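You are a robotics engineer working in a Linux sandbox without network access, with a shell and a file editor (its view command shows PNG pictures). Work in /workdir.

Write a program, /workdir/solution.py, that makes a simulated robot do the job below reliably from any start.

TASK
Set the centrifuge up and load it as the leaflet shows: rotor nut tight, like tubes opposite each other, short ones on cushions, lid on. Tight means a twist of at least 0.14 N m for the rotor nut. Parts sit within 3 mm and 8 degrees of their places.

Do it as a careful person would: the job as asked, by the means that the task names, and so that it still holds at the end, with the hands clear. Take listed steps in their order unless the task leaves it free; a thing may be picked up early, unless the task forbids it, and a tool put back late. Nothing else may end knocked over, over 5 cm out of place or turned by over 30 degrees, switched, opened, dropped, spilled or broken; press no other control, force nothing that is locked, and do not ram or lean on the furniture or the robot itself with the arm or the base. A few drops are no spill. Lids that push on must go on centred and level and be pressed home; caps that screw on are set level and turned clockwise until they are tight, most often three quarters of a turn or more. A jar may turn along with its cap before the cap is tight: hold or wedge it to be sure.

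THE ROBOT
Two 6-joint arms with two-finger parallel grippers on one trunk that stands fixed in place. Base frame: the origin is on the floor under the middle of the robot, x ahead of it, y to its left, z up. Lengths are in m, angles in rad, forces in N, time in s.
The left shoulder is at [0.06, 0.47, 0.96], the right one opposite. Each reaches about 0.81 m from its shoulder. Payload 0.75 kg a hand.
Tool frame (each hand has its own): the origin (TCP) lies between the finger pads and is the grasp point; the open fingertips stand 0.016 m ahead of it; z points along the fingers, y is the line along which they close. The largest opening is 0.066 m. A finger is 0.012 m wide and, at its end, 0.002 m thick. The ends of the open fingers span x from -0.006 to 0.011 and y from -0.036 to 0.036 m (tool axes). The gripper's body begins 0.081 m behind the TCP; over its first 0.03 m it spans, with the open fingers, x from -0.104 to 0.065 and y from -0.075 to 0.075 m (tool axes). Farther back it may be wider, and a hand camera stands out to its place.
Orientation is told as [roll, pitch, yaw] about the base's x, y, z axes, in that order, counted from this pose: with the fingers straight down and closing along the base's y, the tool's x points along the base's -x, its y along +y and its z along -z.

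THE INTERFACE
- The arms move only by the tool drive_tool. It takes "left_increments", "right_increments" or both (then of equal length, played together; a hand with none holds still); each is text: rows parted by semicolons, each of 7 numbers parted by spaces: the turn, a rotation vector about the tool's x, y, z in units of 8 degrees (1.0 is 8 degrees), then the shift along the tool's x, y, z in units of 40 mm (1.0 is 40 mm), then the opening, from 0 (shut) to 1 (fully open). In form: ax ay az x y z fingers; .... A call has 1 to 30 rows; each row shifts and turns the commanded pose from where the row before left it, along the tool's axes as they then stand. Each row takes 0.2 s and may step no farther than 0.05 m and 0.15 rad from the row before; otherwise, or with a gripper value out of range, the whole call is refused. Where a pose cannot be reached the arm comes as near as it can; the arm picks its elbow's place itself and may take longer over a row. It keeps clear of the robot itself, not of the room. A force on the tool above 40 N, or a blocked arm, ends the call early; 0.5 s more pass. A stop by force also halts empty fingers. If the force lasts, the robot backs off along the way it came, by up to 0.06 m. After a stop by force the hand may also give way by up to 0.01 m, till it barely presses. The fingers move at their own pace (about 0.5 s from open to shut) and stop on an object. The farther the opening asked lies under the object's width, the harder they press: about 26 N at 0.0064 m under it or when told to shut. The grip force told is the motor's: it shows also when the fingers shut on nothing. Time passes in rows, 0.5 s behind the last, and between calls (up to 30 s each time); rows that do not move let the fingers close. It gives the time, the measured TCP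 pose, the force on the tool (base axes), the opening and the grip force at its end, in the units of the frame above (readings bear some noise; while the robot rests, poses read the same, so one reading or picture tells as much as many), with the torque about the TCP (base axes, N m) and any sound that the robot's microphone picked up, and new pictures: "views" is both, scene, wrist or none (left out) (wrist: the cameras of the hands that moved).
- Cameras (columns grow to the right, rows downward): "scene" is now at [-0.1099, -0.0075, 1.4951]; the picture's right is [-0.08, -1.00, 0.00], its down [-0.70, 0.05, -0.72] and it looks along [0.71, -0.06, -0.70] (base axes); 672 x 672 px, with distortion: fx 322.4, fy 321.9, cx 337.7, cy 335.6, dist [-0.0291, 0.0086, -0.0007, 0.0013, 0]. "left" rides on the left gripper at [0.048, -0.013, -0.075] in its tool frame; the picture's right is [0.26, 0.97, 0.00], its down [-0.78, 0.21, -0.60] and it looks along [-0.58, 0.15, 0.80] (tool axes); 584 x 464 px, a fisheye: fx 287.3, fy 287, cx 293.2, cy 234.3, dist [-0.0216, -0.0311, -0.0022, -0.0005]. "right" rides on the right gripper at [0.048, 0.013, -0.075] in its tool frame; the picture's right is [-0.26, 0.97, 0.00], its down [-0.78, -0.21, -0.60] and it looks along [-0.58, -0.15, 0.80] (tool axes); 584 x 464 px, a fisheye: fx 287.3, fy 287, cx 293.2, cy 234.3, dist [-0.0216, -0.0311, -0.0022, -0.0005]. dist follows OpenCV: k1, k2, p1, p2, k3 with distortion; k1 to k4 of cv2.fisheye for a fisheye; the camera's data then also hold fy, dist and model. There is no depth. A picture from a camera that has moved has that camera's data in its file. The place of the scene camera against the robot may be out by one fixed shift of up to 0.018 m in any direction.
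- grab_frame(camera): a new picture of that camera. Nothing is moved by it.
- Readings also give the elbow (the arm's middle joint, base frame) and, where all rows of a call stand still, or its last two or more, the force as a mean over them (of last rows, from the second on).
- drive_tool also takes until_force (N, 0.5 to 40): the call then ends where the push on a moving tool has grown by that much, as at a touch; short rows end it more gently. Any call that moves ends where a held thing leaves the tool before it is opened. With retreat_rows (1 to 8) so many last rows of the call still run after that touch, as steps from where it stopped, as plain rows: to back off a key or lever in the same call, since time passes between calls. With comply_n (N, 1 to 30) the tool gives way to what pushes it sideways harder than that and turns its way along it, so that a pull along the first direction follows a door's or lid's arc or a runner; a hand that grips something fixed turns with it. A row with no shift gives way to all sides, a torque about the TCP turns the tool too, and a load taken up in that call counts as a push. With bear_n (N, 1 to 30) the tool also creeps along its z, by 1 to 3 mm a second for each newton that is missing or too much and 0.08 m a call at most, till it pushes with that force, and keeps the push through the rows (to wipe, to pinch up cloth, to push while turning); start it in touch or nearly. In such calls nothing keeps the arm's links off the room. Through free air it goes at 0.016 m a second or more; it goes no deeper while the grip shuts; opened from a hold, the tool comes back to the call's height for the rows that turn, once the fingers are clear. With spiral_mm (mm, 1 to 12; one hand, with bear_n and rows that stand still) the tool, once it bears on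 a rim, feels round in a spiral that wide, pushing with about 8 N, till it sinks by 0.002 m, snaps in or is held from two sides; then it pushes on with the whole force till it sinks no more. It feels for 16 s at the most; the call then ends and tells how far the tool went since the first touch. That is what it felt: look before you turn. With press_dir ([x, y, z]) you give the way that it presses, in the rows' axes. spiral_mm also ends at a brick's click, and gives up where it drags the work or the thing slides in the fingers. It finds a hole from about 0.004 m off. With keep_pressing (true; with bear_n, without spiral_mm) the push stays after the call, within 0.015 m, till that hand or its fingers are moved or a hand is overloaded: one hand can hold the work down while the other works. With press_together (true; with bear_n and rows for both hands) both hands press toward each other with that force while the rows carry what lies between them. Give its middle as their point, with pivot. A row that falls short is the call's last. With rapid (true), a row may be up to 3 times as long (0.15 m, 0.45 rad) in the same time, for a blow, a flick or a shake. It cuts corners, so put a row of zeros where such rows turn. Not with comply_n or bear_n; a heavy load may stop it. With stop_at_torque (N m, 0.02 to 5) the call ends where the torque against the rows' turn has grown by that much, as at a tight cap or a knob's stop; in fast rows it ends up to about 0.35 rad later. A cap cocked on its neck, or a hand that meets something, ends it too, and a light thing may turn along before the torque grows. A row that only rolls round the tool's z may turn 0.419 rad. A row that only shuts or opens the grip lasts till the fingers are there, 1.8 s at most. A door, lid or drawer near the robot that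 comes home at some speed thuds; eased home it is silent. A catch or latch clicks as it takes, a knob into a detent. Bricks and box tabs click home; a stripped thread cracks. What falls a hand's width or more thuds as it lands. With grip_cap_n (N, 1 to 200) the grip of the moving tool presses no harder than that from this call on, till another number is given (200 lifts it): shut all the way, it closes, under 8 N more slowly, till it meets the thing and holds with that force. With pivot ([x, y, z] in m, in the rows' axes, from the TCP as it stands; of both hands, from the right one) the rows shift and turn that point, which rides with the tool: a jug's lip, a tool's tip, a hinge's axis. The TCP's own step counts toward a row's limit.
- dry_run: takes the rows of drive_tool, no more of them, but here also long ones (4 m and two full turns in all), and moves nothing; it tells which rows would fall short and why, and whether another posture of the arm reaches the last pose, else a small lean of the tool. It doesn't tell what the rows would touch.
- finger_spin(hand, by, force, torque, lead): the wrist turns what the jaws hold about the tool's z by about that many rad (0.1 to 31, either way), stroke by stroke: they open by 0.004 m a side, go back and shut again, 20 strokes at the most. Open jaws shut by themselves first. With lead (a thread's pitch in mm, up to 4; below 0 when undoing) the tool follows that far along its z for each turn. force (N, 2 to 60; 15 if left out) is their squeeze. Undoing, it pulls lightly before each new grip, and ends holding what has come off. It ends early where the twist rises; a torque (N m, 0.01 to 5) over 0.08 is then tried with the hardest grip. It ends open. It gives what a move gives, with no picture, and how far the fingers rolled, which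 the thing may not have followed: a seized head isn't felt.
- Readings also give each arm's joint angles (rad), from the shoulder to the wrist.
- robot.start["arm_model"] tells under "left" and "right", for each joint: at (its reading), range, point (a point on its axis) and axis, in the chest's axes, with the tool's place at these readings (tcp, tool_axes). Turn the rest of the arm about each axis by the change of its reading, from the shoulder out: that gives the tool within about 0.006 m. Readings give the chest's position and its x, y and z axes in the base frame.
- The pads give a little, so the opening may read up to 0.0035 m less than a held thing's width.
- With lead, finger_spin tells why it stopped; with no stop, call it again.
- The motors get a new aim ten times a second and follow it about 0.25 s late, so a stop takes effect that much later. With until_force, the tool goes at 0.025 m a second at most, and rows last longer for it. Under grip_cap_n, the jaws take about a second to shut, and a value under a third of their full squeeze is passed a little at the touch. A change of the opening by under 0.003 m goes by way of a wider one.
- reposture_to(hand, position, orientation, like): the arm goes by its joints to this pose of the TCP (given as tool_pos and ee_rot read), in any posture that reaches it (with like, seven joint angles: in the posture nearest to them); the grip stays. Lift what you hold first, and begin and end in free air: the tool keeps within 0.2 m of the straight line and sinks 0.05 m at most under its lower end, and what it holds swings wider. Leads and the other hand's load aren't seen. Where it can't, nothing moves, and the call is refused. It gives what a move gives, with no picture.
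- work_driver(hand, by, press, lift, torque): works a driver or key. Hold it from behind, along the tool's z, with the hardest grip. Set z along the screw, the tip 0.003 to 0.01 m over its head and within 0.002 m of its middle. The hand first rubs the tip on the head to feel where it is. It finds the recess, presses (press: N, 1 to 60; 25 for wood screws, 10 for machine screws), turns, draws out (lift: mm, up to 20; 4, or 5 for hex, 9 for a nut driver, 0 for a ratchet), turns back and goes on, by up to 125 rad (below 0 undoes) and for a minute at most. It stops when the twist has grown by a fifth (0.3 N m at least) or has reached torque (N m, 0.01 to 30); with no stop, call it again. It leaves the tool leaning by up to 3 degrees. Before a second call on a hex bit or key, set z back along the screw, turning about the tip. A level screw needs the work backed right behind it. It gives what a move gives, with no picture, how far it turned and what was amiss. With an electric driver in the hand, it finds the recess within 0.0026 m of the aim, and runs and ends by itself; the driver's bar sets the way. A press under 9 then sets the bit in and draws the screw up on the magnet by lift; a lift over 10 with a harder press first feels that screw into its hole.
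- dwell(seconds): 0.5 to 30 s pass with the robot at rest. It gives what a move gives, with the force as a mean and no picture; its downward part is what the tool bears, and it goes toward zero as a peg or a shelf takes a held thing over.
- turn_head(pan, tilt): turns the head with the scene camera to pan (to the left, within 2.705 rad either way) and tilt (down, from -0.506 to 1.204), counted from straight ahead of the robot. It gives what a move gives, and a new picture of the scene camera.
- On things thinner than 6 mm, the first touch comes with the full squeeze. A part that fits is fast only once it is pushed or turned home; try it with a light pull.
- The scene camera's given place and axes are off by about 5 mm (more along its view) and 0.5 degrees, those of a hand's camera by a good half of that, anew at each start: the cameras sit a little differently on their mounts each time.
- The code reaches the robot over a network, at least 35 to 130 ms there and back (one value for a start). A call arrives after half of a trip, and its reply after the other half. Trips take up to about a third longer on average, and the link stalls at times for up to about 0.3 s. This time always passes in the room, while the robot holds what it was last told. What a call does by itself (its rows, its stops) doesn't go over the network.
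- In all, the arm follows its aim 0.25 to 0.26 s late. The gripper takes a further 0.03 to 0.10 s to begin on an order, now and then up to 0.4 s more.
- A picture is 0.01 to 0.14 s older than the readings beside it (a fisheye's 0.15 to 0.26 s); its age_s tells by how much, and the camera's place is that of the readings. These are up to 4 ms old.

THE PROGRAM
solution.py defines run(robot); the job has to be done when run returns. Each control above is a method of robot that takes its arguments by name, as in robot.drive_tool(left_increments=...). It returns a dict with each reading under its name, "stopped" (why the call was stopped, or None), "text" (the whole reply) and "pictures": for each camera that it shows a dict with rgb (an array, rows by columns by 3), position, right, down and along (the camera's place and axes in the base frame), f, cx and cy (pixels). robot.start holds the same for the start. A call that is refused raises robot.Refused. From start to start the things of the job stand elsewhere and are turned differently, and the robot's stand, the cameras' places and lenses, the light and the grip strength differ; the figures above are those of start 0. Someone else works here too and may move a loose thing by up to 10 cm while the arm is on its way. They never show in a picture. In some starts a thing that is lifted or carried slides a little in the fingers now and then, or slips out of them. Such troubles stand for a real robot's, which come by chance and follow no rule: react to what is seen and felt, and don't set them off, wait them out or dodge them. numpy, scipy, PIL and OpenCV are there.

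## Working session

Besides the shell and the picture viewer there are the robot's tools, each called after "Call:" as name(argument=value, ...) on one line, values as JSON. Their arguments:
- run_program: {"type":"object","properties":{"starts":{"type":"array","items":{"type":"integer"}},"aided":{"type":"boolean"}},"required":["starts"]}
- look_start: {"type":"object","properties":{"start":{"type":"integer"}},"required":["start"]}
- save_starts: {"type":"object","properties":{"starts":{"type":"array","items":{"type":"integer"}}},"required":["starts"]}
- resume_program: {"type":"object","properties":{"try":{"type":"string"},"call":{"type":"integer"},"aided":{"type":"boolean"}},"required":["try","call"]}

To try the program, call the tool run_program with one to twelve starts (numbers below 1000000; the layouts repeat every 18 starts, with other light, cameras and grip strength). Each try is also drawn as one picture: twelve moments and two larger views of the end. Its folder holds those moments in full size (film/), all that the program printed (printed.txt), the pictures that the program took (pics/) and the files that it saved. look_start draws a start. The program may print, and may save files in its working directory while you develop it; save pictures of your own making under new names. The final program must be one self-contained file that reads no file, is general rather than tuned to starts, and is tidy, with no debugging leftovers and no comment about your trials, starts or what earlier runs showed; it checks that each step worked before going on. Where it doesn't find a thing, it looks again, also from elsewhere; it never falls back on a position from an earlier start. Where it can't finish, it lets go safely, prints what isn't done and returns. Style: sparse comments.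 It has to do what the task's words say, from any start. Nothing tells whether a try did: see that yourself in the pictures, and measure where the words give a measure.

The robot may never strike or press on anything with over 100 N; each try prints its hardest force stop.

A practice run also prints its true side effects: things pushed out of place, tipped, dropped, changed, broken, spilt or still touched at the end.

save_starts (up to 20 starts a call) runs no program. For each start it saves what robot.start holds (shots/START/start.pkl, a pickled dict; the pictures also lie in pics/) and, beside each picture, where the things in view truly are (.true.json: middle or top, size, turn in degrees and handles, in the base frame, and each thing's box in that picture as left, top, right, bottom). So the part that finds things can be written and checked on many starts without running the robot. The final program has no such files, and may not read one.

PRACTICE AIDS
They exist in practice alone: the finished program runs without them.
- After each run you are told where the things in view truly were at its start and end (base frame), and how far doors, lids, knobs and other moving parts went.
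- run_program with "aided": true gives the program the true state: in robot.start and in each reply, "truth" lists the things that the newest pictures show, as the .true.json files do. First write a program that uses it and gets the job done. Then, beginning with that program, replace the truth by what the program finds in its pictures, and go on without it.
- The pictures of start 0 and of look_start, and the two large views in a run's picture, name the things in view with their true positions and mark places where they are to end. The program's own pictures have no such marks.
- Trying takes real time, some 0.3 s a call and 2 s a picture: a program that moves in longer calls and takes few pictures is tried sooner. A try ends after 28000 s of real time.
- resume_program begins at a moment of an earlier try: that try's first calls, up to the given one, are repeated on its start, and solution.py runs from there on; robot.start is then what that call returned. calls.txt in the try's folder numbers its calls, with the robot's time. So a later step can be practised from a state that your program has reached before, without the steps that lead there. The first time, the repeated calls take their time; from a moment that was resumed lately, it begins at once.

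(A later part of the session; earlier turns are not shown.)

```bash
cd /workdir; cat src/p3_things.py src/p4_arm.py
```

```text
# ---------------------------------------------------------------- the hand

STROKE, PAD = 0.066, np.array([0.0037, 0, 0.0115])
# Sections of a finger, in mm: z, the span of x, and the span of y counted outward from half the opening.
FINGER = np.array([[16.5, -1, 8.5, -0.6, 1.5], [0, -7, 12, 1, 8.6], [-18, -13.5, 15.5, 2.8, 16.3], [-36, -20, 19, 4.5, 24],
                   [-48, -24.5, 28, 5, 28], [-57, -27, 27, 6, 28], [-81, -22, 22, 6, 28]]) * MM
FINGER_EDGES = np.array([[[-2.2, -0.25, 12.0], [-24.9, 6.0, -50.8]], [[3.05, -0.63, 15.34], [0.09, -0.61, 15.48]],
                         [[15.5, 17.0, -19.4], [8.57, 2.24, 15.2]], [[0.51, 1.87, -7.15], [-14.0, 5.8, -47.5]],
                         [[6.53, 3.76, -23.7], [3.19, 1.79, -5.76]]]) * MM


def finger_outline(eye):
    found = []
    for sign in (1, -1):
        for (a, b), count in zip((FINGER_EDGES + [0, STROKE / 2, 0]) * [1, sign, 1], (20, 5, 16, 14, 10)):
            found.append(line(a, b, count, sign * DARK))
    return np.vstack(found)


def finger_hulls(opening):
    corners = np.array([[[x, y + opening / 2, z] for x in (x0, x1) for y in (y0, y1)] for z, x0, x1, y0, y1 in FINGER])
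    return [corners[i:i + 2].reshape(-1, 3) * [1, sign, 1] for i in range(len(FINGER) - 1) for sign in (1, -1)]


def body_boxes(side):
    y = 14.5 * MIRROR[side]
    return np.array([[[-24, -75, -111], [24, 75, -81]], [[24, y - 12, -98], [67, y + 12, -71]],
                     [[-104, -32, -145], [-50, 32, -103]], [[-50, -24, -145], [34, 24, -111]],
                     [[-36, -36, -235], [36, 36, -145]]]) * MM


def hand_hulls(side, opening):
    return finger_hulls(opening) + [np.array(list(itertools.product(*box.T))) for box in body_boxes(side)]


def hand_points(side, opening):
    """Points on the hand's surface, closer together toward the fingertips."""
    found = []
    for z in np.array([16.5, 11, 4, -4, -13, -23, -34, -46, -58, -70]) * MM:
        x0, x1, y0, y1 = (np.interp(-z, -FINGER[:, 0], column) for column in FINGER.T[1:])
        found += [[x, sign * (y + opening / 2), z] for x in np.linspace(x0, x1, int((x1 - x0) / 0.012) + 3)
                  for y in (y0, y1) for sign in (1, -1)]
    for low, high in body_boxes(side):
        P = np.array(list(itertools.product(*(np.linspace(a, b, int((b - a) / 0.022) + 2) for a, b in zip(low, high)))))
        found += list(P[((P == low) | (P == high)).any(1)])
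    return np.array(found)


# ---------------------------------------------------------------- the centrifuge, from its spindle's axis at the table

DECK, LEDGE, BOWL_FLOOR, BASE_TOP, SHAFT_TOP, STUD_TOP = 0.1007, 0.0944, 0.0308, 0.0418, 0.088, 0.108
RECESS, BOWL, BASE = 0.1052, 0.0969, 0.0236
BODY_MIDDLE, BODY_HALF = np.array([-0.025, 0]), np.array([0.145, 0.12])
BODY_CORNERS = np.array(list(itertools.product(*zip(BODY_MIDDLE - BODY_HALF, BODY_MIDDLE + BODY_HALF), (0, DECK))))


def rim_outline(eye):
    recess, ledge = hoop(RECESS, DECK, 90, DARK), hoop(BOWL, LEDGE, 90, DARK)
    return np.vstack([recess[recess[:, :2] @ eye[:2] < 0.9 * RECESS ** 2],
                      ledge[(ledge[:, :2] @ eye[:2] < 0.9 * BOWL ** 2) & seen_through(ledge, eye, RECESS - 2 * MM, DECK)]])


def label_outline(eye):
    corners = [[x, y, DECK] for x, y in ((-0.158, -0.1047), (-0.1184, -0.1047), (-0.1184, 0.1047), (-0.158, 0.1047))]
    return np.vstack([line(corners[i], corners[(i + 1) % 4], (8, 30)[i % 2], DARK) for i in range(4)])


def deck_outline(eye):
    return np.vstack([rim_outline(eye), label_outline(eye)])


def machine_outline(eye):
    inside = np.vstack([hoop(BOWL, BOWL_FLOOR, 90, -DARK), cylinder(eye, BASE, BOWL_FLOOR, BASE_TOP, DARK)])
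    inside = inside[seen_through(inside, eye, RECESS - 2 * MM, DECK) & seen_through(inside, eye, BOWL - 2 * MM, LEDGE)]
    return np.vstack([deck_outline(eye), inside])


def machine_gap(P):
    r, z = norm(P[:, :2]), P[:, 2]
    body = box_gap(*(abs(P[:, :2] - BODY_MIDDLE) - BODY_HALF).T, z - DECK)
    hollow = np.minimum(box_gap(r - BOWL, BOWL_FLOOR - z), box_gap(r - RECESS, LEDGE - z))
    spindle = [box_gap(r - radius, z - top) for radius, top in ((BASE, BASE_TOP), (0.0064, SHAFT_TOP), (0.003, STUD_TOP))]
    return np.min([np.maximum(body, -hollow), *spindle], 0)


# ---------------------------------------------------------------- the leaflet, from the middle of its lower edge

CARD_HALF, CARD_HEIGHT, CARD_LEAN = 0.21, 0.312, ry(20 * DEG)


def leaflet_outline(eye):
    corners = carry(CARD_LEAN, [[0, y * CARD_HALF, z * CARD_HEIGHT] for y, z in ((-1, 0), (-1, 1), (1, 1), (1, 0))])
    return np.vstack([line(corners[i], corners[(i + 1) % 4], 25, ORANGE if i == 3 else -DARK) for i in range(4)])


def leaflet_gap(P):
    x, y, z = (P @ CARD_LEAN[:3, :3]).T
    return box_gap(-x, abs(y) - CARD_HALF, z - CARD_HEIGHT)


# ---------------------------------------------------------------- the rotor, with a hole on its x axis

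HUB, HUB_TOP, LEAN = 0.0185, 0.040, 30 * DEG
ROTOR_FOOT, ROTOR_TURN = BASE_TOP + 0.010, 30 * DEG
MOUTH = move(0.0519, 0, 0.0363) @ ry(-LEAN)


def rotor_outline(eye):
    def side(point):
        return point * [1, 0, 1] - [0, point[0] * np.tan(30 * DEG), 0], point + [0, point[0] * np.tan(30 * DEG), 0]

    crest, skirt = carry(MOUTH, [[0.0196, 0, 0], [0.0196, 0, -0.014]])
    found = [hoop(HUB, HUB_TOP, 36, ANY)]
    for k in range(6):
        facet = rz(k * 60 * DEG)
        local = carry(inv(facet), eye)
        x, _, z = carry(inv(MOUTH), local)
        pieces = [line(*side(np.array([0.0059, 0, HUB_TOP])), 3, ANY)]
        if x > 0.0196:
            pieces.append(line(*side(skirt), 14, BLUE))
        elif z > 0.01:
            pieces.append(line(*side(crest), 14, BLUE))
        if z > 0.35 * norm(local - pos(MOUTH)):
            hole = placed(MOUTH, hoop(0.0102, 0, 24, ANY))
            pieces.append(hole[~behind(hole, local, HUB + MM, 0.02, HUB_TOP)])
        found.append(placed(facet, np.vstack(pieces)))
    return np.vstack(found)


def rotor_gap(P):
    r, z = norm(P[:, :2]), P[:, 2]
    out = np.max(abs(P[:, :2] @ [[1, 0.5, -0.5], [0, 0.866, 0.866]]), 1)
    funnel = np.maximum((z - MOUTH[2, 3] - (out - MOUTH[0, 3]) * np.tan(LEAN)) * np.cos(LEAN), z - 0.046)
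    return np.minimum(np.max([funnel, out - 0.076, -z], 0), np.max([r - HUB, z - HUB_TOP, -z], 0))


# ---------------------------------------------------------------- the trays

TRAY_HALF, TRAY_FLOOR, TRAY_RIM, HOLDER_TOP = np.array([0.155, 0.125]), 0.004, 0.010, 0.028
HOLDERS = [move(0.128, y, 0) for y in np.linspace(-0.1, 0.1, 6)]


def tray_outline(eye):
    corners = [[x * TRAY_HALF[0], y * TRAY_HALF[1], TRAY_RIM] for x, y in ((-1, -1), (1, -1), (1, 1), (-1, 1))]
    return np.vstack([line(corners[i], corners[(i + 1) % 4], 25, ORANGE) for i in range(4)]
                     + [placed(T, hoop(0.01, HOLDER_TOP, 8, ANY)) for T in HOLDERS])


def tray_gap(P):
    rim = box_gap(abs((abs(P[:, :2]) - TRAY_HALF).max(1) + 2 * MM) - 2 * MM, P[:, 2] - TRAY_RIM)
    off = np.hypot(P[:, 0] - HOLDERS[0][0, 3], P[:, 1] - np.clip(P[:, 1] - wrap(P[:, 1] - 0.02, 0.04), -0.1, 0.1))
    return np.minimum(rim, box_gap(off - 0.0133, P[:, 2] - HOLDER_TOP))


def box_gap(*beyond):
    return norm(np.maximum(np.stack(beyond, -1), 0)) + np.minimum(np.max(beyond, 0), 0)


# ---------------------------------------------------------------- the parts

class Kind:
    """A sort of part: cylinders (radius, bottom, top, colour), and where the fingers take it (height, radius)."""

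    def __init__(self, name, count, hue, cylinders, grip, marks=(), outline=None, lies=False):
        self.name, self.count, self.hue, self.cylinders, self.lies = name, count, hue, cylinders, lies
        self.grip_height, self.grip_radius = grip
        self.outline = outline or stack(cylinders, marks)
        self.radius, self.length = max(c[0] for c in cylinders), max(c[2] for c in cylinders)
        self.hulls = [np.vstack([hoop(r, z, 12, ANY)[:, :3] for z in (z0, z1)]) for r, z0, z1, _ in cylinders]
        self.patch = np.vstack([hull for hull, c in zip(self.hulls, cylinders) if c[3].any()])
        self.middle = np.array([0, 0, (self.patch[:, 2].min() + self.patch[:, 2].max()) / 2])

    def gap(self, P):
        if self is ROTOR:
            return rotor_gap(P)
        r, z = norm(P[:, :2]), P[:, 2]
        return np.min([box_gap(r - radius, z - z1, z0 - z) for radius, z0, z1, _ in self.cylinders], 0)


def tube(name, hue, colour, length):
    glass, cap, tip = (0.0063, 0.002, length - 0.016, ANY), (0.0079, length - 0.016, length, colour), 0.0058

    def outline(eye):
        E, ball = stack([glass, cap])(eye), placed(along(tip * UP, eye - tip * UP), hoop(tip, 0, 24, ANY))
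        return np.vstack([E[E[:, 2] > 0.008], ball[(ball[:, 2] < tip + 0.1 * MM) & ~behind(ball, eye, *cap[:3])]])

    return Kind(name, 2, hue, [glass, cap], (length - 0.007, 0.0079), outline=outline, lies=True)


KNOB = [(0.0100, 0.035, 0.0465, ANY), (0.0158, 0.0465, 0.060, DARK)]


def lid_outline(eye):
    rims = np.vstack([hoop(0.1034, 0.035, 70, ANY), hoop(0.1024, 0, 70, ANY)])
    return np.vstack([stack(KNOB)(eye), rims[~behind(rims, eye, 0.018, 0.035, 0.062)]])


RING = Kind('damper ring', 1, -41, [(0.0177, 0, 0.010, ORANGE)], (0.006, 0.0177), [(0.0077, 0.010, ANY)])
ROTOR = Kind('rotor', 1, 120, [(0.080, 0.032, 0.048, BLUE)], (0.034, HUB), outline=rotor_outline)
NUT = Kind('rotor nut', 1, None, [(0.0141, 0.0035, 0.0165, DARK)], (0.011, 0.0141),
           [(0.0078, 0.0175, ORANGE), (0.0034, 0.0175, DARK)])
SLEEVE = Kind('sleeve', 6, 4, [(0.0092, 0.0018, 0.0573, RED), (0.0115, 0.0573, 0.066, RED)], (0.062, 0.0115),
              [(0.0082, 0.066, DARK)], lies=True)
CUSHION = Kind('cushion', 2, None, [(0.0065, 0.0007, 0.0197, DARK)], (0.017, 0.0065), lies=True)
GREEN_TUBE = tube('green tube', -148, GREEN, 0.0627)
PURPLE_TUBE = tube('purple tube', 57, PURPLE, 0.0827)
YELLOW_TUBE = tube('yellow tube', -84, YELLOW, 0.0827)
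LID = Kind('lid', 1, None, [(0.1034, 0, 0.035, ANY)] + KNOB, (0.054, 0.0158), outline=lid_outline)
KINDS = [ROTOR, SLEEVE, RING, LID, NUT, YELLOW_TUBE, PURPLE_TUBE, GREEN_TUBE, CUSHION]


def collar_outline(eye):
    E = SLEEVE.outline(eye)
    return E[E[:, 2] > 0.06]


class Part:
    def __init__(self, kind, T):
        self.kind, self.T, self.seated = kind, T, False

    def middle(self):
        return carry(self.T, self.kind.middle)

    def lying(self):
        return axis(self.T)[2] < 0.7

    def hulls(self):
        return [carry(self.T, hull) for hull in self.kind.hulls]


# ---------------------------------------------------------------- an arm

# What the readings miss: joint offsets, the joints' give under gravity, the fingers' place on the wrist, the shoulder's.
ERROR_SPREAD = np.concatenate([[0.04] * 6, [0.03] * 6, spread(0.5, 1.5), [3 * MM] * 3])


def gravity(side, q):
    m = MIRROR[side]
    upper, fore = np.sin(q[..., 1] + CRANK), np.sin(q[..., 1] + q[..., 2])
    elbow = rz(m * q[..., 0]) @ ry(q[..., 1] + q[..., 2])
    moment = np.cross(axis(forward(side, q)), -UP)
    pitch, roll, bend = ((moment * a).sum(-1) for a in (elbow[..., :3, 1], m * axis(elbow), (elbow @ rz(m * q[..., 3]))[..., :3, 1]))
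    return np.stack([0 * fore, 0.55 * upper + 0.35 * fore + 0.1 * pitch, 0.75 * fore + 0.25 * pitch, roll, bend, 0 * fore], -1)


def true_pose(side, q, errors):
    return move(errors[18:]) @ forward(side, q + errors[:6] + errors[6:12] * gravity(side, q)) @ twist(errors[12:18])


SAG = np.array([0, -1.9, -0.4, -0.3, -0.3, 0]) * DEG
PLAY = np.array([0.2, 1.1, 0.4, 0.15, 0.22, 0.12]) * DEG


def rates(pose, q):
    """How a pose turns and shifts, in its own axes, with each joint."""
    T = pose(q + 1e-6 * np.eye(7, 6, -1))
    return untwist(inv(T[0]) @ T[1:]).T / 1e-6


class Arm:
    def __init__(self, robot, side):
        self.robot, self.side, self.twin = robot, side, None
        self.errors, self.fix, self.sightings = np.zeros(21), np.eye(4), []
        self.grip, self.held, self.hold, self.source, self.white = 1.0, None, None, None, 1.0
        self.read(robot.start)
        self.order, self.taut, self.bias = self.q.copy(), np.zeros(6), np.zeros(6)
        self.told_mount = self.mount = inv(forward(side, self.q)) @ View(robot.start['pictures'][side]).T

    def read(self, reply):
        side, T = self.side, move(reply[self.side + '_tool_pos'])
        T[:3, :3] = Rotation.from_euler('xyz', reply[side + '_ee_rot']).as_matrix()
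        q = np.delete(reply[side + '_joint angles'], 2)
        J = rates(lambda q: forward(side, q), q) / spread(0.04, 0.1)[:, None]
        miss = untwist(inv(forward(side, q)) @ T @ ry(np.pi)) / spread(0.04, 0.1)
        self.q = q + np.linalg.solve(J.T @ J + np.eye(6) / (0.04 * DEG) ** 2, J.T @ miss)
        self.opening, self.force = reply[side + '_opening'], np.array(reply[side + '_ft_force'])
        self.torque = np.array(reply[side + '_wrist_torque'])
        if self.held:
            self.held.T = self.pose() @ self.hold

    def pose(self, q=None):
        return self.fix @ true_pose(self.side, self.q if q is None else q, self.errors)

    def correct(self, motion):
        self.fix = motion @ self.fix
        if self.held:
            self.held.T = self.pose() @ self.hold

    def joints(self, T):
        e = self.errors
        q = ideal = inverse(self.side, move(-e[18:]) @ inv(self.fix) @ T @ inv(twist(e[12:18])))
        for _ in range(2):
            q = ideal - e[:6] - e[6:12] * gravity(self.side, q)
        q[..., 2] = np.where(ideal[..., 2] < CRANK + 0.05, np.minimum(q[..., 2], ideal[..., 2]), q[..., 2])
        return q

    def forearm(self, q):
        elbow = move(SHOULDER[self.side]) @ rz(MIRROR[self.side] * q[..., 0]) @ ry(q[..., 1]) @ move(UPPER)
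        return carry(elbow @ ry(q[..., 2]), np.linspace([0, 0, 0], [0, 0, FORE], 7))

    def hulls(self):
        cube = np.array(list(itertools.product((-0.035, 0.035), repeat=3)))
        return ([carry(self.pose(), hull) for hull in hand_hulls(self.side, self.opening)]
                + [(self.forearm(self.q)[:, None] + cube).reshape(-1, 3)])

    def look(self):
        view = View(self.robot.grab_frame(camera=self.side)['pictures'][self.side], self.white)
        self.q = inverse(self.side, view.T @ inv(self.told_mount))
        view.T = self.mount
        view.paint(view.blind, finger_hulls(self.opening), 2)
        view.arm, view.T = self, self.pose() @ self.mount
        return view

    def find_mount(self):
        """Finds the camera's place on the hand from the open fingers' edges."""
        view = View(self.robot.grab_frame(camera=self.side)['pictures'][self.side])
        view.T, shifts = self.told_mount, steps(9 * MM, MM)
        T = search([view], finger_outline, np.eye(4), grid(0, 0, 0, shifts, shifts, shifts))
        T, matched = fit([view], finger_outline, T, spread(0.25, 3), about=view.T, prior=np.eye(4))
        self.mount = inv(T) @ self.told_mount
        return matched

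    def call(self, control, **arguments):
        reply = getattr(self.robot, control)(**arguments)
        for arm in (self, self.twin):
            arm.read(reply)
            arm.order = arm.q if reply['stopped'] else arm.order
        return reply

    def carry_on(self, stopped):
        """Takes up the commands again after a stop, and checks that the fingers still hold their part."""
        if stopped:
            for arm in (self, self.twin):
                arm.reposture(arm.q)
        if self.held and self.opening < self.held.kind.grip_radius:
            raise Trouble('the %s slipped out of the fingers' % self.held.kind.name)
        return stopped

    def drive(self, rows, **options):
        """Plays rows of turns and shifts. Returns why the arm stopped early, or None."""
        text = '; '.join(' '.join('%.6f' % v for v in (*row / np.repeat([8 * DEG, 0.04], 3), self.grip)) for row in rows)
        reply = self.call('drive_tool', **{self.side + '_increments': text}, **options)
        stopped = reply['stopped'] or ('out of reach' if 'out of reach' in reply['text'] else None)
        if stopped or 'sound' in reply['text'] or 'bear_n' in options: note('TEXT', self.side, stopped, [l for l in reply['text'].split('\n') if not l.startswith(('left', 'right', 'chest', 'head', 'clock'))], self.force)  #D
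        return self.carry_on(stopped or 'bear_n' in options)

    def send(self, orders):
        """Plays commanded joint angles, one to a row."""
        for i in range(0, len(orders), 30):
            T = forward(self.side, np.vstack([self.order, *orders[i:i + 30]]))
            rows = untwist(inv(T[:-1]) @ T[1:])
            self.order = orders[i:i + 30][-1]
            stopped = self.drive(rows, rapid=bool((norm(rows[:, :3]) > 0.145).any() or (norm(rows[:, 3:]) > 0.048).any()))
            if stopped:
                return stopped
        return None

    def lead(self, q):
        """How far the command must lie ahead of the joints for their sag, their friction and the load."""
        return SAG * gravity(self.side, q) + self.taut * PLAY + self.bias

    def reposture(self, q):
        """Gives the arm its command outright, which is more exact than rows are."""
        self.taut = np.sign(np.round((q - self.q) / (0.06 * DEG)))
        order = np.clip(q + self.lead(q), LOW - 0.03, HIGH + 0.03)
        T = forward(self.side, order) @ ry(np.pi)
        try:
            reply = self.call('reposture_to', hand=self.side, position=pos(T).tolist(), like=np.insert(order, 2, 0).tolist(),
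                              orientation=Rotation.from_matrix(T[:3, :3]).as_euler('xyz').tolist())
        except self.robot.Refused as refusal:
            note('REFUSED', refusal)  #D
            return None if q is self.q else self.send(list(np.linspace(self.order, order, 4)[1:]))
        self.order = self.order if reply['stopped'] else order
        if reply['stopped'] or 'sound' in reply['text']: note('TEXT', self.side, reply['stopped'], [l for l in reply['text'].split('\n') if not l.startswith(('left', 'right', 'chest', 'head', 'clock'))], self.force)  #D
        return reply['stopped']

    def slacken(self):
        self.bias = np.zeros(6)
        self.reposture(self.q)

    def bear(self, direction, force, **options):
        self.drive(np.zeros((1 if options else 15, 6)), bear_n=force, press_dir=(direction @ self.pose()[:3, :3]).tolist(), **options)

    def follow(self, path, speed=1.0):
        """Goes through joint angles, easing in and out, and leads each joint by its sag and its friction."""
        orders = [self.order]
        for a, b in zip([self.q, *path], path):
            moving = abs(b - a) > 0.05 * DEG
            self.taut, before = np.where(moving, np.sign(b - a), self.taut), self.taut
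            orders.append(np.where(moving & (self.taut != before), a + self.lead(b) - 0.2 * self.taut * PLAY, orders[-1]))
            orders.append(np.where(moving, b + self.lead(b), orders[-1]))
        fine = np.vstack([orders[0]] + [np.linspace(a, b, 5)[1:] for a, b in zip(orders, orders[1:])])
        T = forward(self.side, fine)
        d = untwist(inv(T[:-1]) @ T[1:])
        effort = np.max([norm(d[:, :3]) / 0.125, norm(d[:, 3:]) / 0.04, abs(np.diff(fine, axis=0)).max(1) / 0.14], 0)
        effort = np.concatenate([[0], np.cumsum(effort / np.tile(np.repeat([1, speed], 4), len(path)) + 1e-9)])
        count = int(np.ceil(effort[-1]))
        pace = np.ones(count) if count < 4 else np.concatenate([[0.4, 0.8], np.ones(count - 2), [0.65, 0.3]])
        marks = np.cumsum(pace) / pace.sum() * effort[-1]
        rows = list(np.column_stack([np.interp(marks, effort, column) for column in fine.T]))
        return self.send(rows + rows[-1:])

    def glide(self, *poses, speed=0.6):
        """Takes the tool along straight lines."""
        way = [self.pose()]
        for T in poses:
            start, step = way[-1], untwist(inv(way[-1]) @ T)
            way += [start @ twist(step * s) for s in np.linspace(0, 1, int(norm(step[3:]) / 0.02 + norm(step[:3]) / 0.2) + 2)[1:]]
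        path = np.clip(self.joints(np.array(way[1:])), LOW, HIGH)
        if not self.follow(path, speed):
            self.bias = self.bias + 0.5 * np.clip(path[-1] - self.q, -DEG, DEG)

    def nudge(self, T, gain=0.35):
        """One small step to a tool pose; what the joints fall short is added to their lead."""
        q = np.clip(self.joints(T), LOW, HIGH)
        stopped = self.carry_on(self.reposture(q))
        self.bias = self.bias + gain * (q - self.q)
        return stopped

    def settle(self, goal, leeway, stride=0.012):
        """Nudges the tool down to a pose, till the pads are within some leeway of theirs or get no nearer."""
        away = [np.inf] * 2
        for attempt in range(8):
            miss = untwist(inv(goal @ move(PAD)) @ self.pose() @ move(PAD))
            note('   settle', six(twist(miss)), self.force)  #D
            away.append(norm(miss[3:]))
            if norm(miss / leeway) < 1.2 + 0.2 * attempt:
                break
            if away[-1] > max(0.8 * away[-3], 3 * MM):
                return self.slacken()
            above = self.pose()[2, 3] - goal[2, 3]
            self.nudge(move(max(above - stride, 0) * UP) @ goal)

    def jaws(self, opening):
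        self.grip = float(np.clip(opening / STROKE, 0, 1))
        return self.send([self.order] * 2)
```

```bash
cd /workdir; cat src/p5_bench.py src/p6_plan.py
```

```text
# ---------------------------------------------------------------- what stands on the table

def likeness(view, kind, T):
    """How well the best blob of a picture fits a part in a pose, and that blob."""
    middle = carry(T, kind.middle)
    blobs = view.blobs(kind.hue)
    if not blobs or view.at(view.blind, view.project(middle)):
        return 0.0, None
    expected = Blob(view.project(carry(T, kind.patch)))
    size = np.linalg.norm(expected.axes)
    leeway = view.f[0] * (0.012 + 0.005 / norm(middle - pos(view.T))) + 0.15 * size
    misfits = [(norm(b.middle - expected.middle) / leeway) ** 2
               + (np.linalg.norm(b.axes - expected.axes) / (0.16 * size + 0.5)) ** 2 for b in blobs]
    return np.exp(-min(misfits)) * min(1, size / 8), blobs[int(np.argmin(misfits))]


class Bench:
    def __init__(self):
        self.machine, self.leaflet, self.trays, self.parts = Part(None, None), None, [], []
        self.missed = []

    def all(self, kind, seated=False):
        return [p for p in self.parts if p.kind is kind and p.seated == seated]

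    def floor(self, points):
        """The height of the surface under points."""
        height = np.zeros(np.shape(points)[:-1])
        for tray in self.trays:
            height[(abs(carry(inv(tray), points)[..., :2]) < TRAY_HALF).all(-1)] = TRAY_FLOOR
        P = carry(inv(self.machine.T), points)[..., :2]
        height[(abs(P - BODY_MIDDLE) < BODY_HALF).all(-1)] = DECK
        height[norm(P) < BOWL] = SHAFT_TOP if self.all(ROTOR, True) else BOWL_FLOOR
        return TABLE + height

    def gap(self, points, without=(), limit=0.03):
        """How far points are from everything but the table top, up to a limit."""
        P = np.reshape(points, (-1, 3))
        gap = np.minimum(box_gap(P[:, 0] - 0.17, P[:, 2] - 0.9), limit)
        if self.leaflet is not None:
            gap = np.minimum(gap, leaflet_gap(carry(inv(self.leaflet), P)))
        low = np.flatnonzero(P[:, 2] < TABLE + 0.165 + limit)
        solids = ([(self.machine.T, 0.24, machine_gap)] + [(tray, 0.2, tray_gap) for tray in self.trays]
                  + [(p.T, np.hypot(p.kind.radius, p.kind.length), p.kind.gap) for p in self.parts if p not in without])
        P = P[low]
        squares = (P ** 2).sum(1)
        for T, reach, solid in solids:
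            near = squares - 2 * P @ pos(T) + pos(T) @ pos(T) < (reach + limit) ** 2
            if near.any():
                gap[low[near]] = np.minimum(gap[low[near]], solid(carry(inv(T), P[near])))
        return gap.reshape(np.shape(points)[:-1])

    def casing(self, eye):
        """What shows of the centrifuge itself."""
        return deck_outline(eye) if self.all(ROTOR, True) else machine_outline(eye)

    def rotor_showing(self, eye):
        E, T = rotor_outline(eye), inv(self.machine.T) @ self.all(ROTOR, True)[0].T
        return E[seen_through(placed(T, E), carry(T, eye), RECESS - 2 * MM, DECK)]

    def landmark(self, eye):
        """The outline that the seats are found by: the centrifuge's, then that of its rim and its rotor."""
        for rotor in self.all(ROTOR, True):
            T = inv(self.machine.T) @ rotor.T
            return np.vstack([rim_outline(eye), placed(T, self.rotor_showing(carry(inv(T), eye)))])
        return machine_outline(eye)

    def rotor_turn(self):
        return heading(inv(self.machine.T) @ self.all(ROTOR, True)[0].T)

    def turn_rotor(self, by):
        """The rotor turns freely on the spindle and takes its load along."""
        M, rotor = self.machine.T, self.all(ROTOR, True)[0]
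        rotor.T = M @ move(0, 0, ROTOR_FOOT) @ rz(self.rotor_turn() + by)
        for part in (p for p in self.parts if p.seated and p.kind.lies):
            part.T = M @ rz(by) @ inv(M) @ part.T

    def in_sight(self, view, part):
        return (not view.at(view.blind, view.project(part.middle()))
                and self.gap(np.linspace(part.middle(), pos(view.T), 60), [part]).min() > 0)

    def unhidden(self, view, part):
        """A picture without the places where other things stand in front of a part."""
        def away(thing):
            return norm(thing.middle() - pos(view.T))

        hulls = [hull for p in self.parts if p is not part and p.kind.radius < 0.05 and away(p) < away(part) for hull in p.hulls()]
        if machine_gap(carry(inv(self.machine.T), np.linspace(pos(part.T), pos(view.T), 40))).min() < 0 and not self.aboard(part):
            hulls.append(carry(self.machine.T, BODY_CORNERS))
        return view.without(hulls)

    def aboard(self, part):
        return self.floor(part.middle()) > TABLE + TRAY_RIM

    def forget(self, part):
        self.parts.remove(part)
        self.missed.append(part)

    def guesses(self, view, blob, kind):
        """Poses in which a part could rest so as to show as a blob."""
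        rests = [(kind.middle[2], [np.eye(4)])]
        if kind.lies:
            rests.append((kind.radius, rz(np.arange(12 if kind.length > 0.03 else 6) * 30 * DEG) @ ry(np.pi / 2)))
        for (height, turns), level in itertools.product(rests, (0, TRAY_FLOOR, BOWL_FLOOR, SHAFT_TOP, DECK)):
            P = view.on_level(blob.middle, TABLE + level + height)
            size = blob.area * (norm(P - pos(view.T)) / view.f[0]) ** 2 / (np.ptp(kind.patch[:, 0]) * np.ptp(kind.patch, axis=0)[1:])
            if (size.max() > 0.4 and size.min() < 2 and abs(self.floor(P) - TABLE - level) < MM and 0.23 < P[0] < 0.85
                    and (level == SHAFT_TOP or self.gap(P) > min(kind.grip_radius, height) / 2)):
                for R in turns:
                    T = move(P) @ R @ move(-kind.middle)
                    yield move(P - view.on_level(Blob(view.project(carry(T, kind.patch))).middle, P[2])) @ T

    def find(self, views, kind, least):
        """Adds the parts of a kind that the pictures show and that are not yet known."""
        known = [likeness(view, p.kind, p.T) for view in views for p in self.parts if p.kind.hue == kind.hue]
        used, options, found = {blob for score, blob in known if score > 0.1}, [], []
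        for view in views:
            for blob in view.blobs(kind.hue):
                guesses = [] if blob in used else [(likeness(view, kind, T)[0], T) for T in self.guesses(view, blob, kind)]
                guesses.sort(key=lambda guess: -guess[0] * (1 + axis(guess[1])[2]))
                options += [(T, [likeness(v, kind, T) for v in views]) for score, T in guesses[:3] if score > 0.25]
        while options:
            scores = [sum(s for s, blob in marks if blob not in used) * (0.75 + 0.25 * axis(T)[2]) for T, marks in options]
            T, marks = options.pop(int(np.argmax(scores)))
            surplus = sum(p.kind is kind for p in self.parts) >= kind.count
            if max(scores) < least * (1 + 0.1 * len(views) * surplus):
                break
            part = Part(kind, T)
            seen = [(v, blob) for v, (s, blob) in zip(views, marks) if s > 0.1 and blob not in used]
            used |= {blob for _, blob in seen}
            matched = self.refine(sorted((v for v, _ in seen), key=lambda v: norm(pos(v.T) - pos(T)))[:3], part, 6 * MM)
            part.score = max(scores), matched  #D
            misled = sum(p.kind is kind and norm(p.middle() - part.middle()) < 0.012 for p in self.missed)
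            if misled < 3 and (self.gap(part.middle()) > 2 * MM or self.floor(part.middle()) == TABLE + SHAFT_TOP):
                self.parts.append(part)
                found.append(part)
        return found

    def refine(self, views, part, reach):
        """Fits a resting part to pictures. Returns the share of its outline that was matched."""
        kind, about, shifts = part.kind, move(part.middle()), steps(reach, max(reach / 6, 1.5 * MM))
        if part.lying():
            part.T = search(views, kind.outline, part.T, grid(0, 0, steps(np.pi, 0.1), shifts[::2], shifts[::2], 0), about)
        elif kind is not ROTOR and axis(part.T)[2] > np.cos(8 * DEG):
            part.T = about @ move(-kind.middle)
        turns = steps(0.52, 0.08) if kind is ROTOR else 0
        T = search(views, kind.outline, part.T, grid(0, 0, turns, shifts, shifts, 0), about)
        sway = 5 if kind is ROTOR or part.lying() else 1.5
        part.T, matched = fit(views, kind.outline, T, spread([sway, sway, 10], [5, 5, 1.5]), move(carry(T, kind.middle)))
        return matched


# ---------------------------------------------------------------- choosing grips, ways and viewpoints

TILTS, TURNS = steps(90 * DEG, 5 * DEG), np.arange(24) * 15 * DEG
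EASY, HOPELESS = 5, 45
GAPE, CARRY_HEIGHT = 0.010, TABLE + 0.14


class Seat:
    """A part's place on a host. Heights count up its axis: the rims that it passes on its way in, where it is let go,
    and how far in it must have got by then. Seated, it is out of sight up to sunk."""

    def __init__(self, kind, host, local, rims, release, enough, sunk=0.0, gape=0.008):
        self.kind, self.host, self.local, self.part = kind, host, local, None
        self.rims, self.release, self.enough, self.sunk, self.gape = rims, release, enough, sunk, gape

    def pose(self, height=0.0):
        return self.host.T @ self.local @ move(0, 0, height)

    def offset(self, part):
        return pos(inv(self.pose()) @ part.T)

    def showing(self, height):
        def outline(eye):
            E = self.kind.outline(eye)
            E[:, 6:] *= self.kind is not CUSHION
            return E[E[:, 2] + height > self.sunk - MM] if self.sunk else E
        return outline


class Stopover(Seat):
    """A place to stand a part on for a while."""

    def __init__(self, kind, point):
        super().__init__(kind, Part(None, move(point)), np.eye(4), (0.0,), -0.007, 0.006, gape=0.022)


def first(option):
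    return option[0]


def raised(T, floor):
    """Tool poses, lifted a little where the fingertips would touch a surface."""
    tips = carry(T, finger_hulls(0.02)[0][:4])[..., 2].min(-1)
    return move(0, 0, np.clip(floor + 2 * MM - tips, 0, 4 * MM)) @ T


def grips(kind):
    """The tool in a part's frame, for all tilts about the line of the pads and all turns round the part."""
    return raised(move(0, 0, kind.grip_height) @ rz(TURNS) @ ry(np.pi - TILTS[:, None]) @ move(-PAD), 0)


def awkward(kind):
    """A cost for each tilt of the grip: the hand's camera should see a slim part a little from the side."""
    tilts = TILTS[:, None] / DEG - 22 * kind.lies
    return np.minimum((tilts / 45) ** 2, 2.9) + (tilts < -6 - 6 * kind.lies)


def strain(q):
    nearness = np.minimum(q - LOW, HIGH - q)
    cost = 3 * np.exp(-np.maximum(nearness, 0) / 0.08).sum(-1) + 0.1 * abs(q[..., 3]) + 0.05 * abs(q[..., 5])
    return np.where(nearness.min(-1) > 0, cost, np.inf)


def standoff(T):
    """The pose from which the camera sees a grip's place from clear above everything."""
    back = T @ move(0, 0, -min(0.1 / max(-axis(T)[2], 0.1), 0.17))
    return move(0, 0, max(0.02, CARRY_HEIGHT + 0.02 - back[2, 3])) @ back


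class Planner:
    def __init__(self, bench):
        self.bench = bench

    def crowding(self, arm, poses, opening, without):
        """Grows from 0 to 10 as the hand's margin to its surroundings is used up."""
        P = hand_points(arm.side, opening)
        margin = 3 * MM + 0.08 * np.minimum(0.0165 - P[:, 2], 0.12)
        W = carry(poses, P)
        gap = np.minimum(self.bench.gap(W, without, 0.013), W[..., 2] - TABLE + 2 * MM)
        return 10 * np.maximum(1 - gap / margin, 0).max(-1) ** 2

    def cost(self, arm, stages, opening, without=(), extra=0.0):
        cost = np.max([strain(arm.joints(T)) for T in stages], 0) + extra
        for T in stages:
            hopeful = cost < HOPELESS
            if hopeful.any():
                cost[hopeful] += self.crowding(arm, T[hopeful], opening, without)
        return cost

    def grasps(self, part):
        T = part.T @ grips(part.kind)
        return raised(T, self.bench.floor(part.middle())) if part.lying() else T

    def pick_costs(self, arm, part, without=()):
        T = self.grasps(part)
        extra = (0.3 * strain(arm.joints(move(0, 0, 0.06) @ T)) + np.where(axis(T)[..., 2] < -0.2, 0, np.inf)
                 + 30 * np.maximum(abs(T[..., 2, 1]) - abs(axis(part.T)[2]) * 0.2, 0) ** 2)
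        if part.kind is ROTOR:
            extra[:, abs(wrap(TURNS + 90 * DEG, 60 * DEG)) > DEG] = np.inf
        return self.cost(arm, [T], 2 * part.kind.grip_radius + GAPE, [part, *without], extra)

    def hold_costs(self, arm, seat, holds, without):
        stages = [seat.pose(height) @ holds for height in (max(seat.release, 0), seat.rims[0] + 0.02)]
        return self.cost(arm, stages, 2 * seat.kind.grip_radius + seat.gape, without, np.where(axis(stages[0])[..., 2] < -0.2, 0, np.inf))

    def put_costs(self, arm, seat, without):
        """What each grip will cost at a seat, where the part may be turned about its axis."""
        period = 4 if seat.kind is ROTOR else 1
        cost = self.hold_costs(arm, seat, grips(seat.kind), without).reshape(len(TILTS), -1, period).min(1)
        return np.tile(cost, len(TURNS) // period) + awkward(seat.kind)

    def grip(self, arm, part, seat):
        """The cost and the tool pose of the best grip that takes a part to a seat."""
        T = self.grasps(part)
        cost = self.pick_costs(arm, part) + self.put_costs(arm, seat, [part])
        best = np.unravel_index(np.argmin(cost + 0.05 * abs(arm.joints(T) - arm.q).sum(-1)), cost.shape)
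        return cost[best], T[best]

    def spin(self, arm, seat):
        """The cost and the turn about its axis with which the held part is best put in its seat."""
        spins = rz(TURNS[::4] if seat.kind is ROTOR else TURNS)
        cost = self.hold_costs(arm, seat, spins @ inv(arm.hold), [arm.held])
        best = np.argmin(cost + 0.05 * abs(arm.joints(seat.pose() @ spins @ inv(arm.hold)) - arm.q).sum(-1))
        return cost[best], spins[best]

    def stopovers(self, part, deck=True):
        """Free places on the table, on the trays and on the corners of the centrifuge."""
        bench, M = self.bench, self.bench.machine.T
        P = pos(grid(0, 0, 0, np.arange(0.29, 0.66, 0.02), steps(0.54, 0.02), 0))
        P = P[(abs(P[:, 1] - M[1, 3]) > np.where(P[:, 0] > M[0, 3], 0.25, 0.17)) & (norm(P - part.middle() * [1, 1, 0]) > 0.13)]
        P[:, 2] = bench.floor(P)
        points = []
        for side in (P[:, 1] > M[1, 3], P[:, 1] < M[1, 3]):
            room = (bench.gap(P + 0.008 * UP, [part], part.kind.radius + 0.06) - 0.03 * norm(P - [0.42, M[1, 3], TABLE])) * side
            for _ in range(6):
                if room.max() > part.kind.radius:
                    points.append(P[room.argmax()])
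                    room[norm(P - points[-1]) < 0.08] = 0
        if deck and part.kind.radius < 0.02:
            corners = carry(M, [[x, y, DECK] for x in (-0.094, 0.094) for y in (-0.094, 0.094)])
            points += list(corners[bench.gap(corners + 0.022 * UP, [part]) > 0.02])
        return [Stopover(part.kind, point) for point in points]

    def relay(self, arms, part, onward=None, deck=True):
        """The cost, arm, part and place of the best move to somewhere from which a part is handier."""
        picks, options = {arm: self.pick_costs(arm, part) for arm in arms}, [(np.inf, None, part, None)]
        for place in self.stopovers(part, deck):
            there = Part(part.kind, place.pose())
            for arm in (a for a in arms if picks[a].min() < min(options, key=first)[0]):
                now = (picks[arm] + self.put_costs(arm, place, [part])).min()
                if now < min(options, key=first)[0]:
                    later = min((self.pick_costs(a, there, [part]) + (onward[a] if onward else awkward(part.kind))).min() for a in arms)
                    options.append((max(now, later) + 0.2 * min(now, later), arm, part, place))
        return min(options, key=first)

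    def clearing(self, arms, part):
        """The best move of a neighbour that is in the way of taking a part."""
        near = [p for p in self.bench.parts if not p.seated and p is not part and norm(p.middle() - part.middle()) < 0.16]
        tables = {arm: self.pick_costs(arm, part, near) + awkward(part.kind) + 0.02 * np.minimum(self.pick_costs(arm, part), 99) for arm in arms}
        arm = min(arms, key=lambda a: tables[a].min())
        T = self.grasps(part).reshape(-1, 4, 4)[tables[arm].argmin()]
        hand = carry(T, hand_points(arm.side, 2 * part.kind.grip_radius + GAPE))
        gap, blocker = min([(p.kind.gap(carry(inv(p.T), hand)).min(), p) for p in near] + [(0.01, None)], key=first)
        if blocker is None:
            return np.inf, None, part, None
        cost, *rest = self.relay(arms, blocker, deck=False)
        return max(cost, tables[arm].min()), *rest

    def next_move(self, arms, seats):
        """The arm, part and place of the easiest move that brings the filling of some seats nearer."""
        parts = [p for p in self.bench.parts if not p.seated and any(p.kind is seat.kind for seat in seats)]
        picks = {(arm, part): self.pick_costs(arm, part) for arm in arms for part in parts}
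        puts = {(arm, seat): self.put_costs(arm, seat, parts) for arm in arms for seat in seats}
        costs = np.array([[[(picks[arm, part] + puts[arm, seat]).min() if part.kind is seat.kind else np.inf
                            for arm in arms] for seat in seats] for part in parts])
        match = [[part.kind is not seat.kind for seat in seats] for part in parts]
        pairs = zip(*linear_sum_assignment(np.minimum(costs.min(2), 15) + 100 * np.array(match)))
        i, j = min(((i, j) for i, j in pairs if not match[i][j]), key=lambda pair: costs[pair].min())
        options = [(costs[i, j].min(), arms[costs[i, j].argmin()], parts[i], seats[j])]
        if options[0][0] > EASY:
            cost, *rest = self.relay(arms, parts[i], {arm: puts[arm, seats[j]] for arm in arms})
            options.append((cost + 3, *rest))
        if min(options, key=first)[0] > EASY + 3:
            cost, *rest = self.clearing(arms, parts[i])
            options.append((cost + 5, *rest))
        note('options', parts[i].kind.name, pos(parts[i].T).round(3), [(round(o[0], 1), o[1] and o[1].side[0], o[2].kind.name, o[3] and pos(o[3].pose()).round(3).tolist()) for o in options])  #D
        cost, *best = min(options, key=first)
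        if cost > HOPELESS:
            raise Trouble('no hand can get at the %s' % parts[i].kind.name)
        return best

    def room_needed(self, arms):
        """How far the centrifuge must come forward for a hand to get at each part behind it."""
        bench, M = self.bench, self.bench.machine.T
        most = carry(M, BODY_CORNERS)[:, 0].min() - 0.19
        shifts = [shift for shift in (0, 0.02, 0.038, 0.055, 0.07, 0.085, 0.1) if shift < most + 0.005]
        shut_in = [p for p in bench.parts if p.middle()[0] > M[0, 3] + 0.05 and abs(p.middle()[1] - M[1, 3]) < 0.25]
        costs = {part: [] for part in shut_in}
        for shift in shifts:
            bench.machine.T = move(-shift, 0, 0) @ M
            if min(machine_gap(carry(inv(bench.machine.T), [p.middle() for p in bench.parts]))) < 0.02 and shift:
                break
            for part in (p for p in shut_in if min(costs[p], default=np.inf) > EASY - 1):
                costs[part].append(min((self.pick_costs(arm, part, bench.parts) + awkward(part.kind)).min() for arm in arms))
        bench.machine.T = M
        note('room', [(p.kind.name, np.round(c, 1).tolist()) for p, c in costs.items() if len(c) > 1])  #D
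        needs = {part: shifts[np.argmin(np.array(c) + 50 * np.array(shifts[:len(c)]))] for part, c in costs.items()}
        return {part: shift for part, shift in needs.items() if shift and costs[part][0] > EASY + 1}

    def apart(self, arm, q, other, other_q):
        """The gap between two arms for each of the first one's postures, against all of the other's."""
        def cloud(a, joints):
            hand = carry(a.pose(joints), hand_points(a.side, a.opening)[::7])
            return np.concatenate([hand, a.forearm(joints)], 1), np.repeat([0.01, 0.045], [hand.shape[1], 7])

        (P, r), (Q, s) = cloud(arm, np.atleast_2d(q)), cloud(other, np.atleast_2d(other_q))
        return np.array([(cdist(points, Q.reshape(-1, 3)) - r[:, None] - np.tile(s, len(Q))).min() for points in P])

    def headroom(self, arm, q):
        P = hand_points(arm.side, max(arm.opening, arm.grip * STROKE))[::2]
        if arm.held:
            P = np.vstack([P, carry(arm.hold, np.vstack(arm.held.kind.hulls))])
        W = carry(arm.pose(q), P)
        return np.minimum(self.bench.gap(W, [arm.held]), W[..., 2] - TABLE - 0.09).min(-1)

    def way(self, arm, goal):
        """Joint angles from here to a goal, arching as high as needed to clear everything."""
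        s = np.linspace(0, 1, int(abs(goal - arm.q).max() / 0.06) + 4)[:, None]
        options = []
        for rise in (0, 0.08, 0.16, 0.28, 0.45):
            path = arm.q + s * (goal - arm.q) - rise * np.sqrt(4 * s * (1 - s)) * np.eye(6)[1]
            room = self.headroom(arm, path)
            options.append((room[1:-1].min(), path[1:]))
            if options[-1][0] >= min(0.025, room[0] - MM, room[-1] - MM):
                break
        return max(options, key=first)[1]

    def viewpoints(self, arm, target, distance):
        """Postures that show a point from clear above the table, and how steeply each looks down."""
        toward = target - SHOULDER[arm.side]
        turn, tilt, roll = np.array(list(itertools.product(steps(0.6, 0.3), np.arange(-0.45, 1.3, 0.15), steps(2.6, 0.65)))).T
        R = aim(np.arctan2(toward[1], toward[0]) + turn, tilt) @ rz(roll)
        C = R @ arm.mount @ rx(0.12)
        q = arm.joints(move(target - pos(C) - distance * axis(C)) @ R)
        good = (slack(q) > 0.05) & (axis(C)[:, 2] < -0.5)
        P = carry(arm.pose(q[good]), hand_points(arm.side, STROKE)[::5])
        good[good] = ((P[..., 2].min(1) > CARRY_HEIGHT) & (self.bench.gap(P).min(1) > 0.029)
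                      & (abs(P[..., 1]).max(1) < max(0.58, abs(target[1]) + 0.08)))
        return q[good], -axis(C)[good, 2]
```

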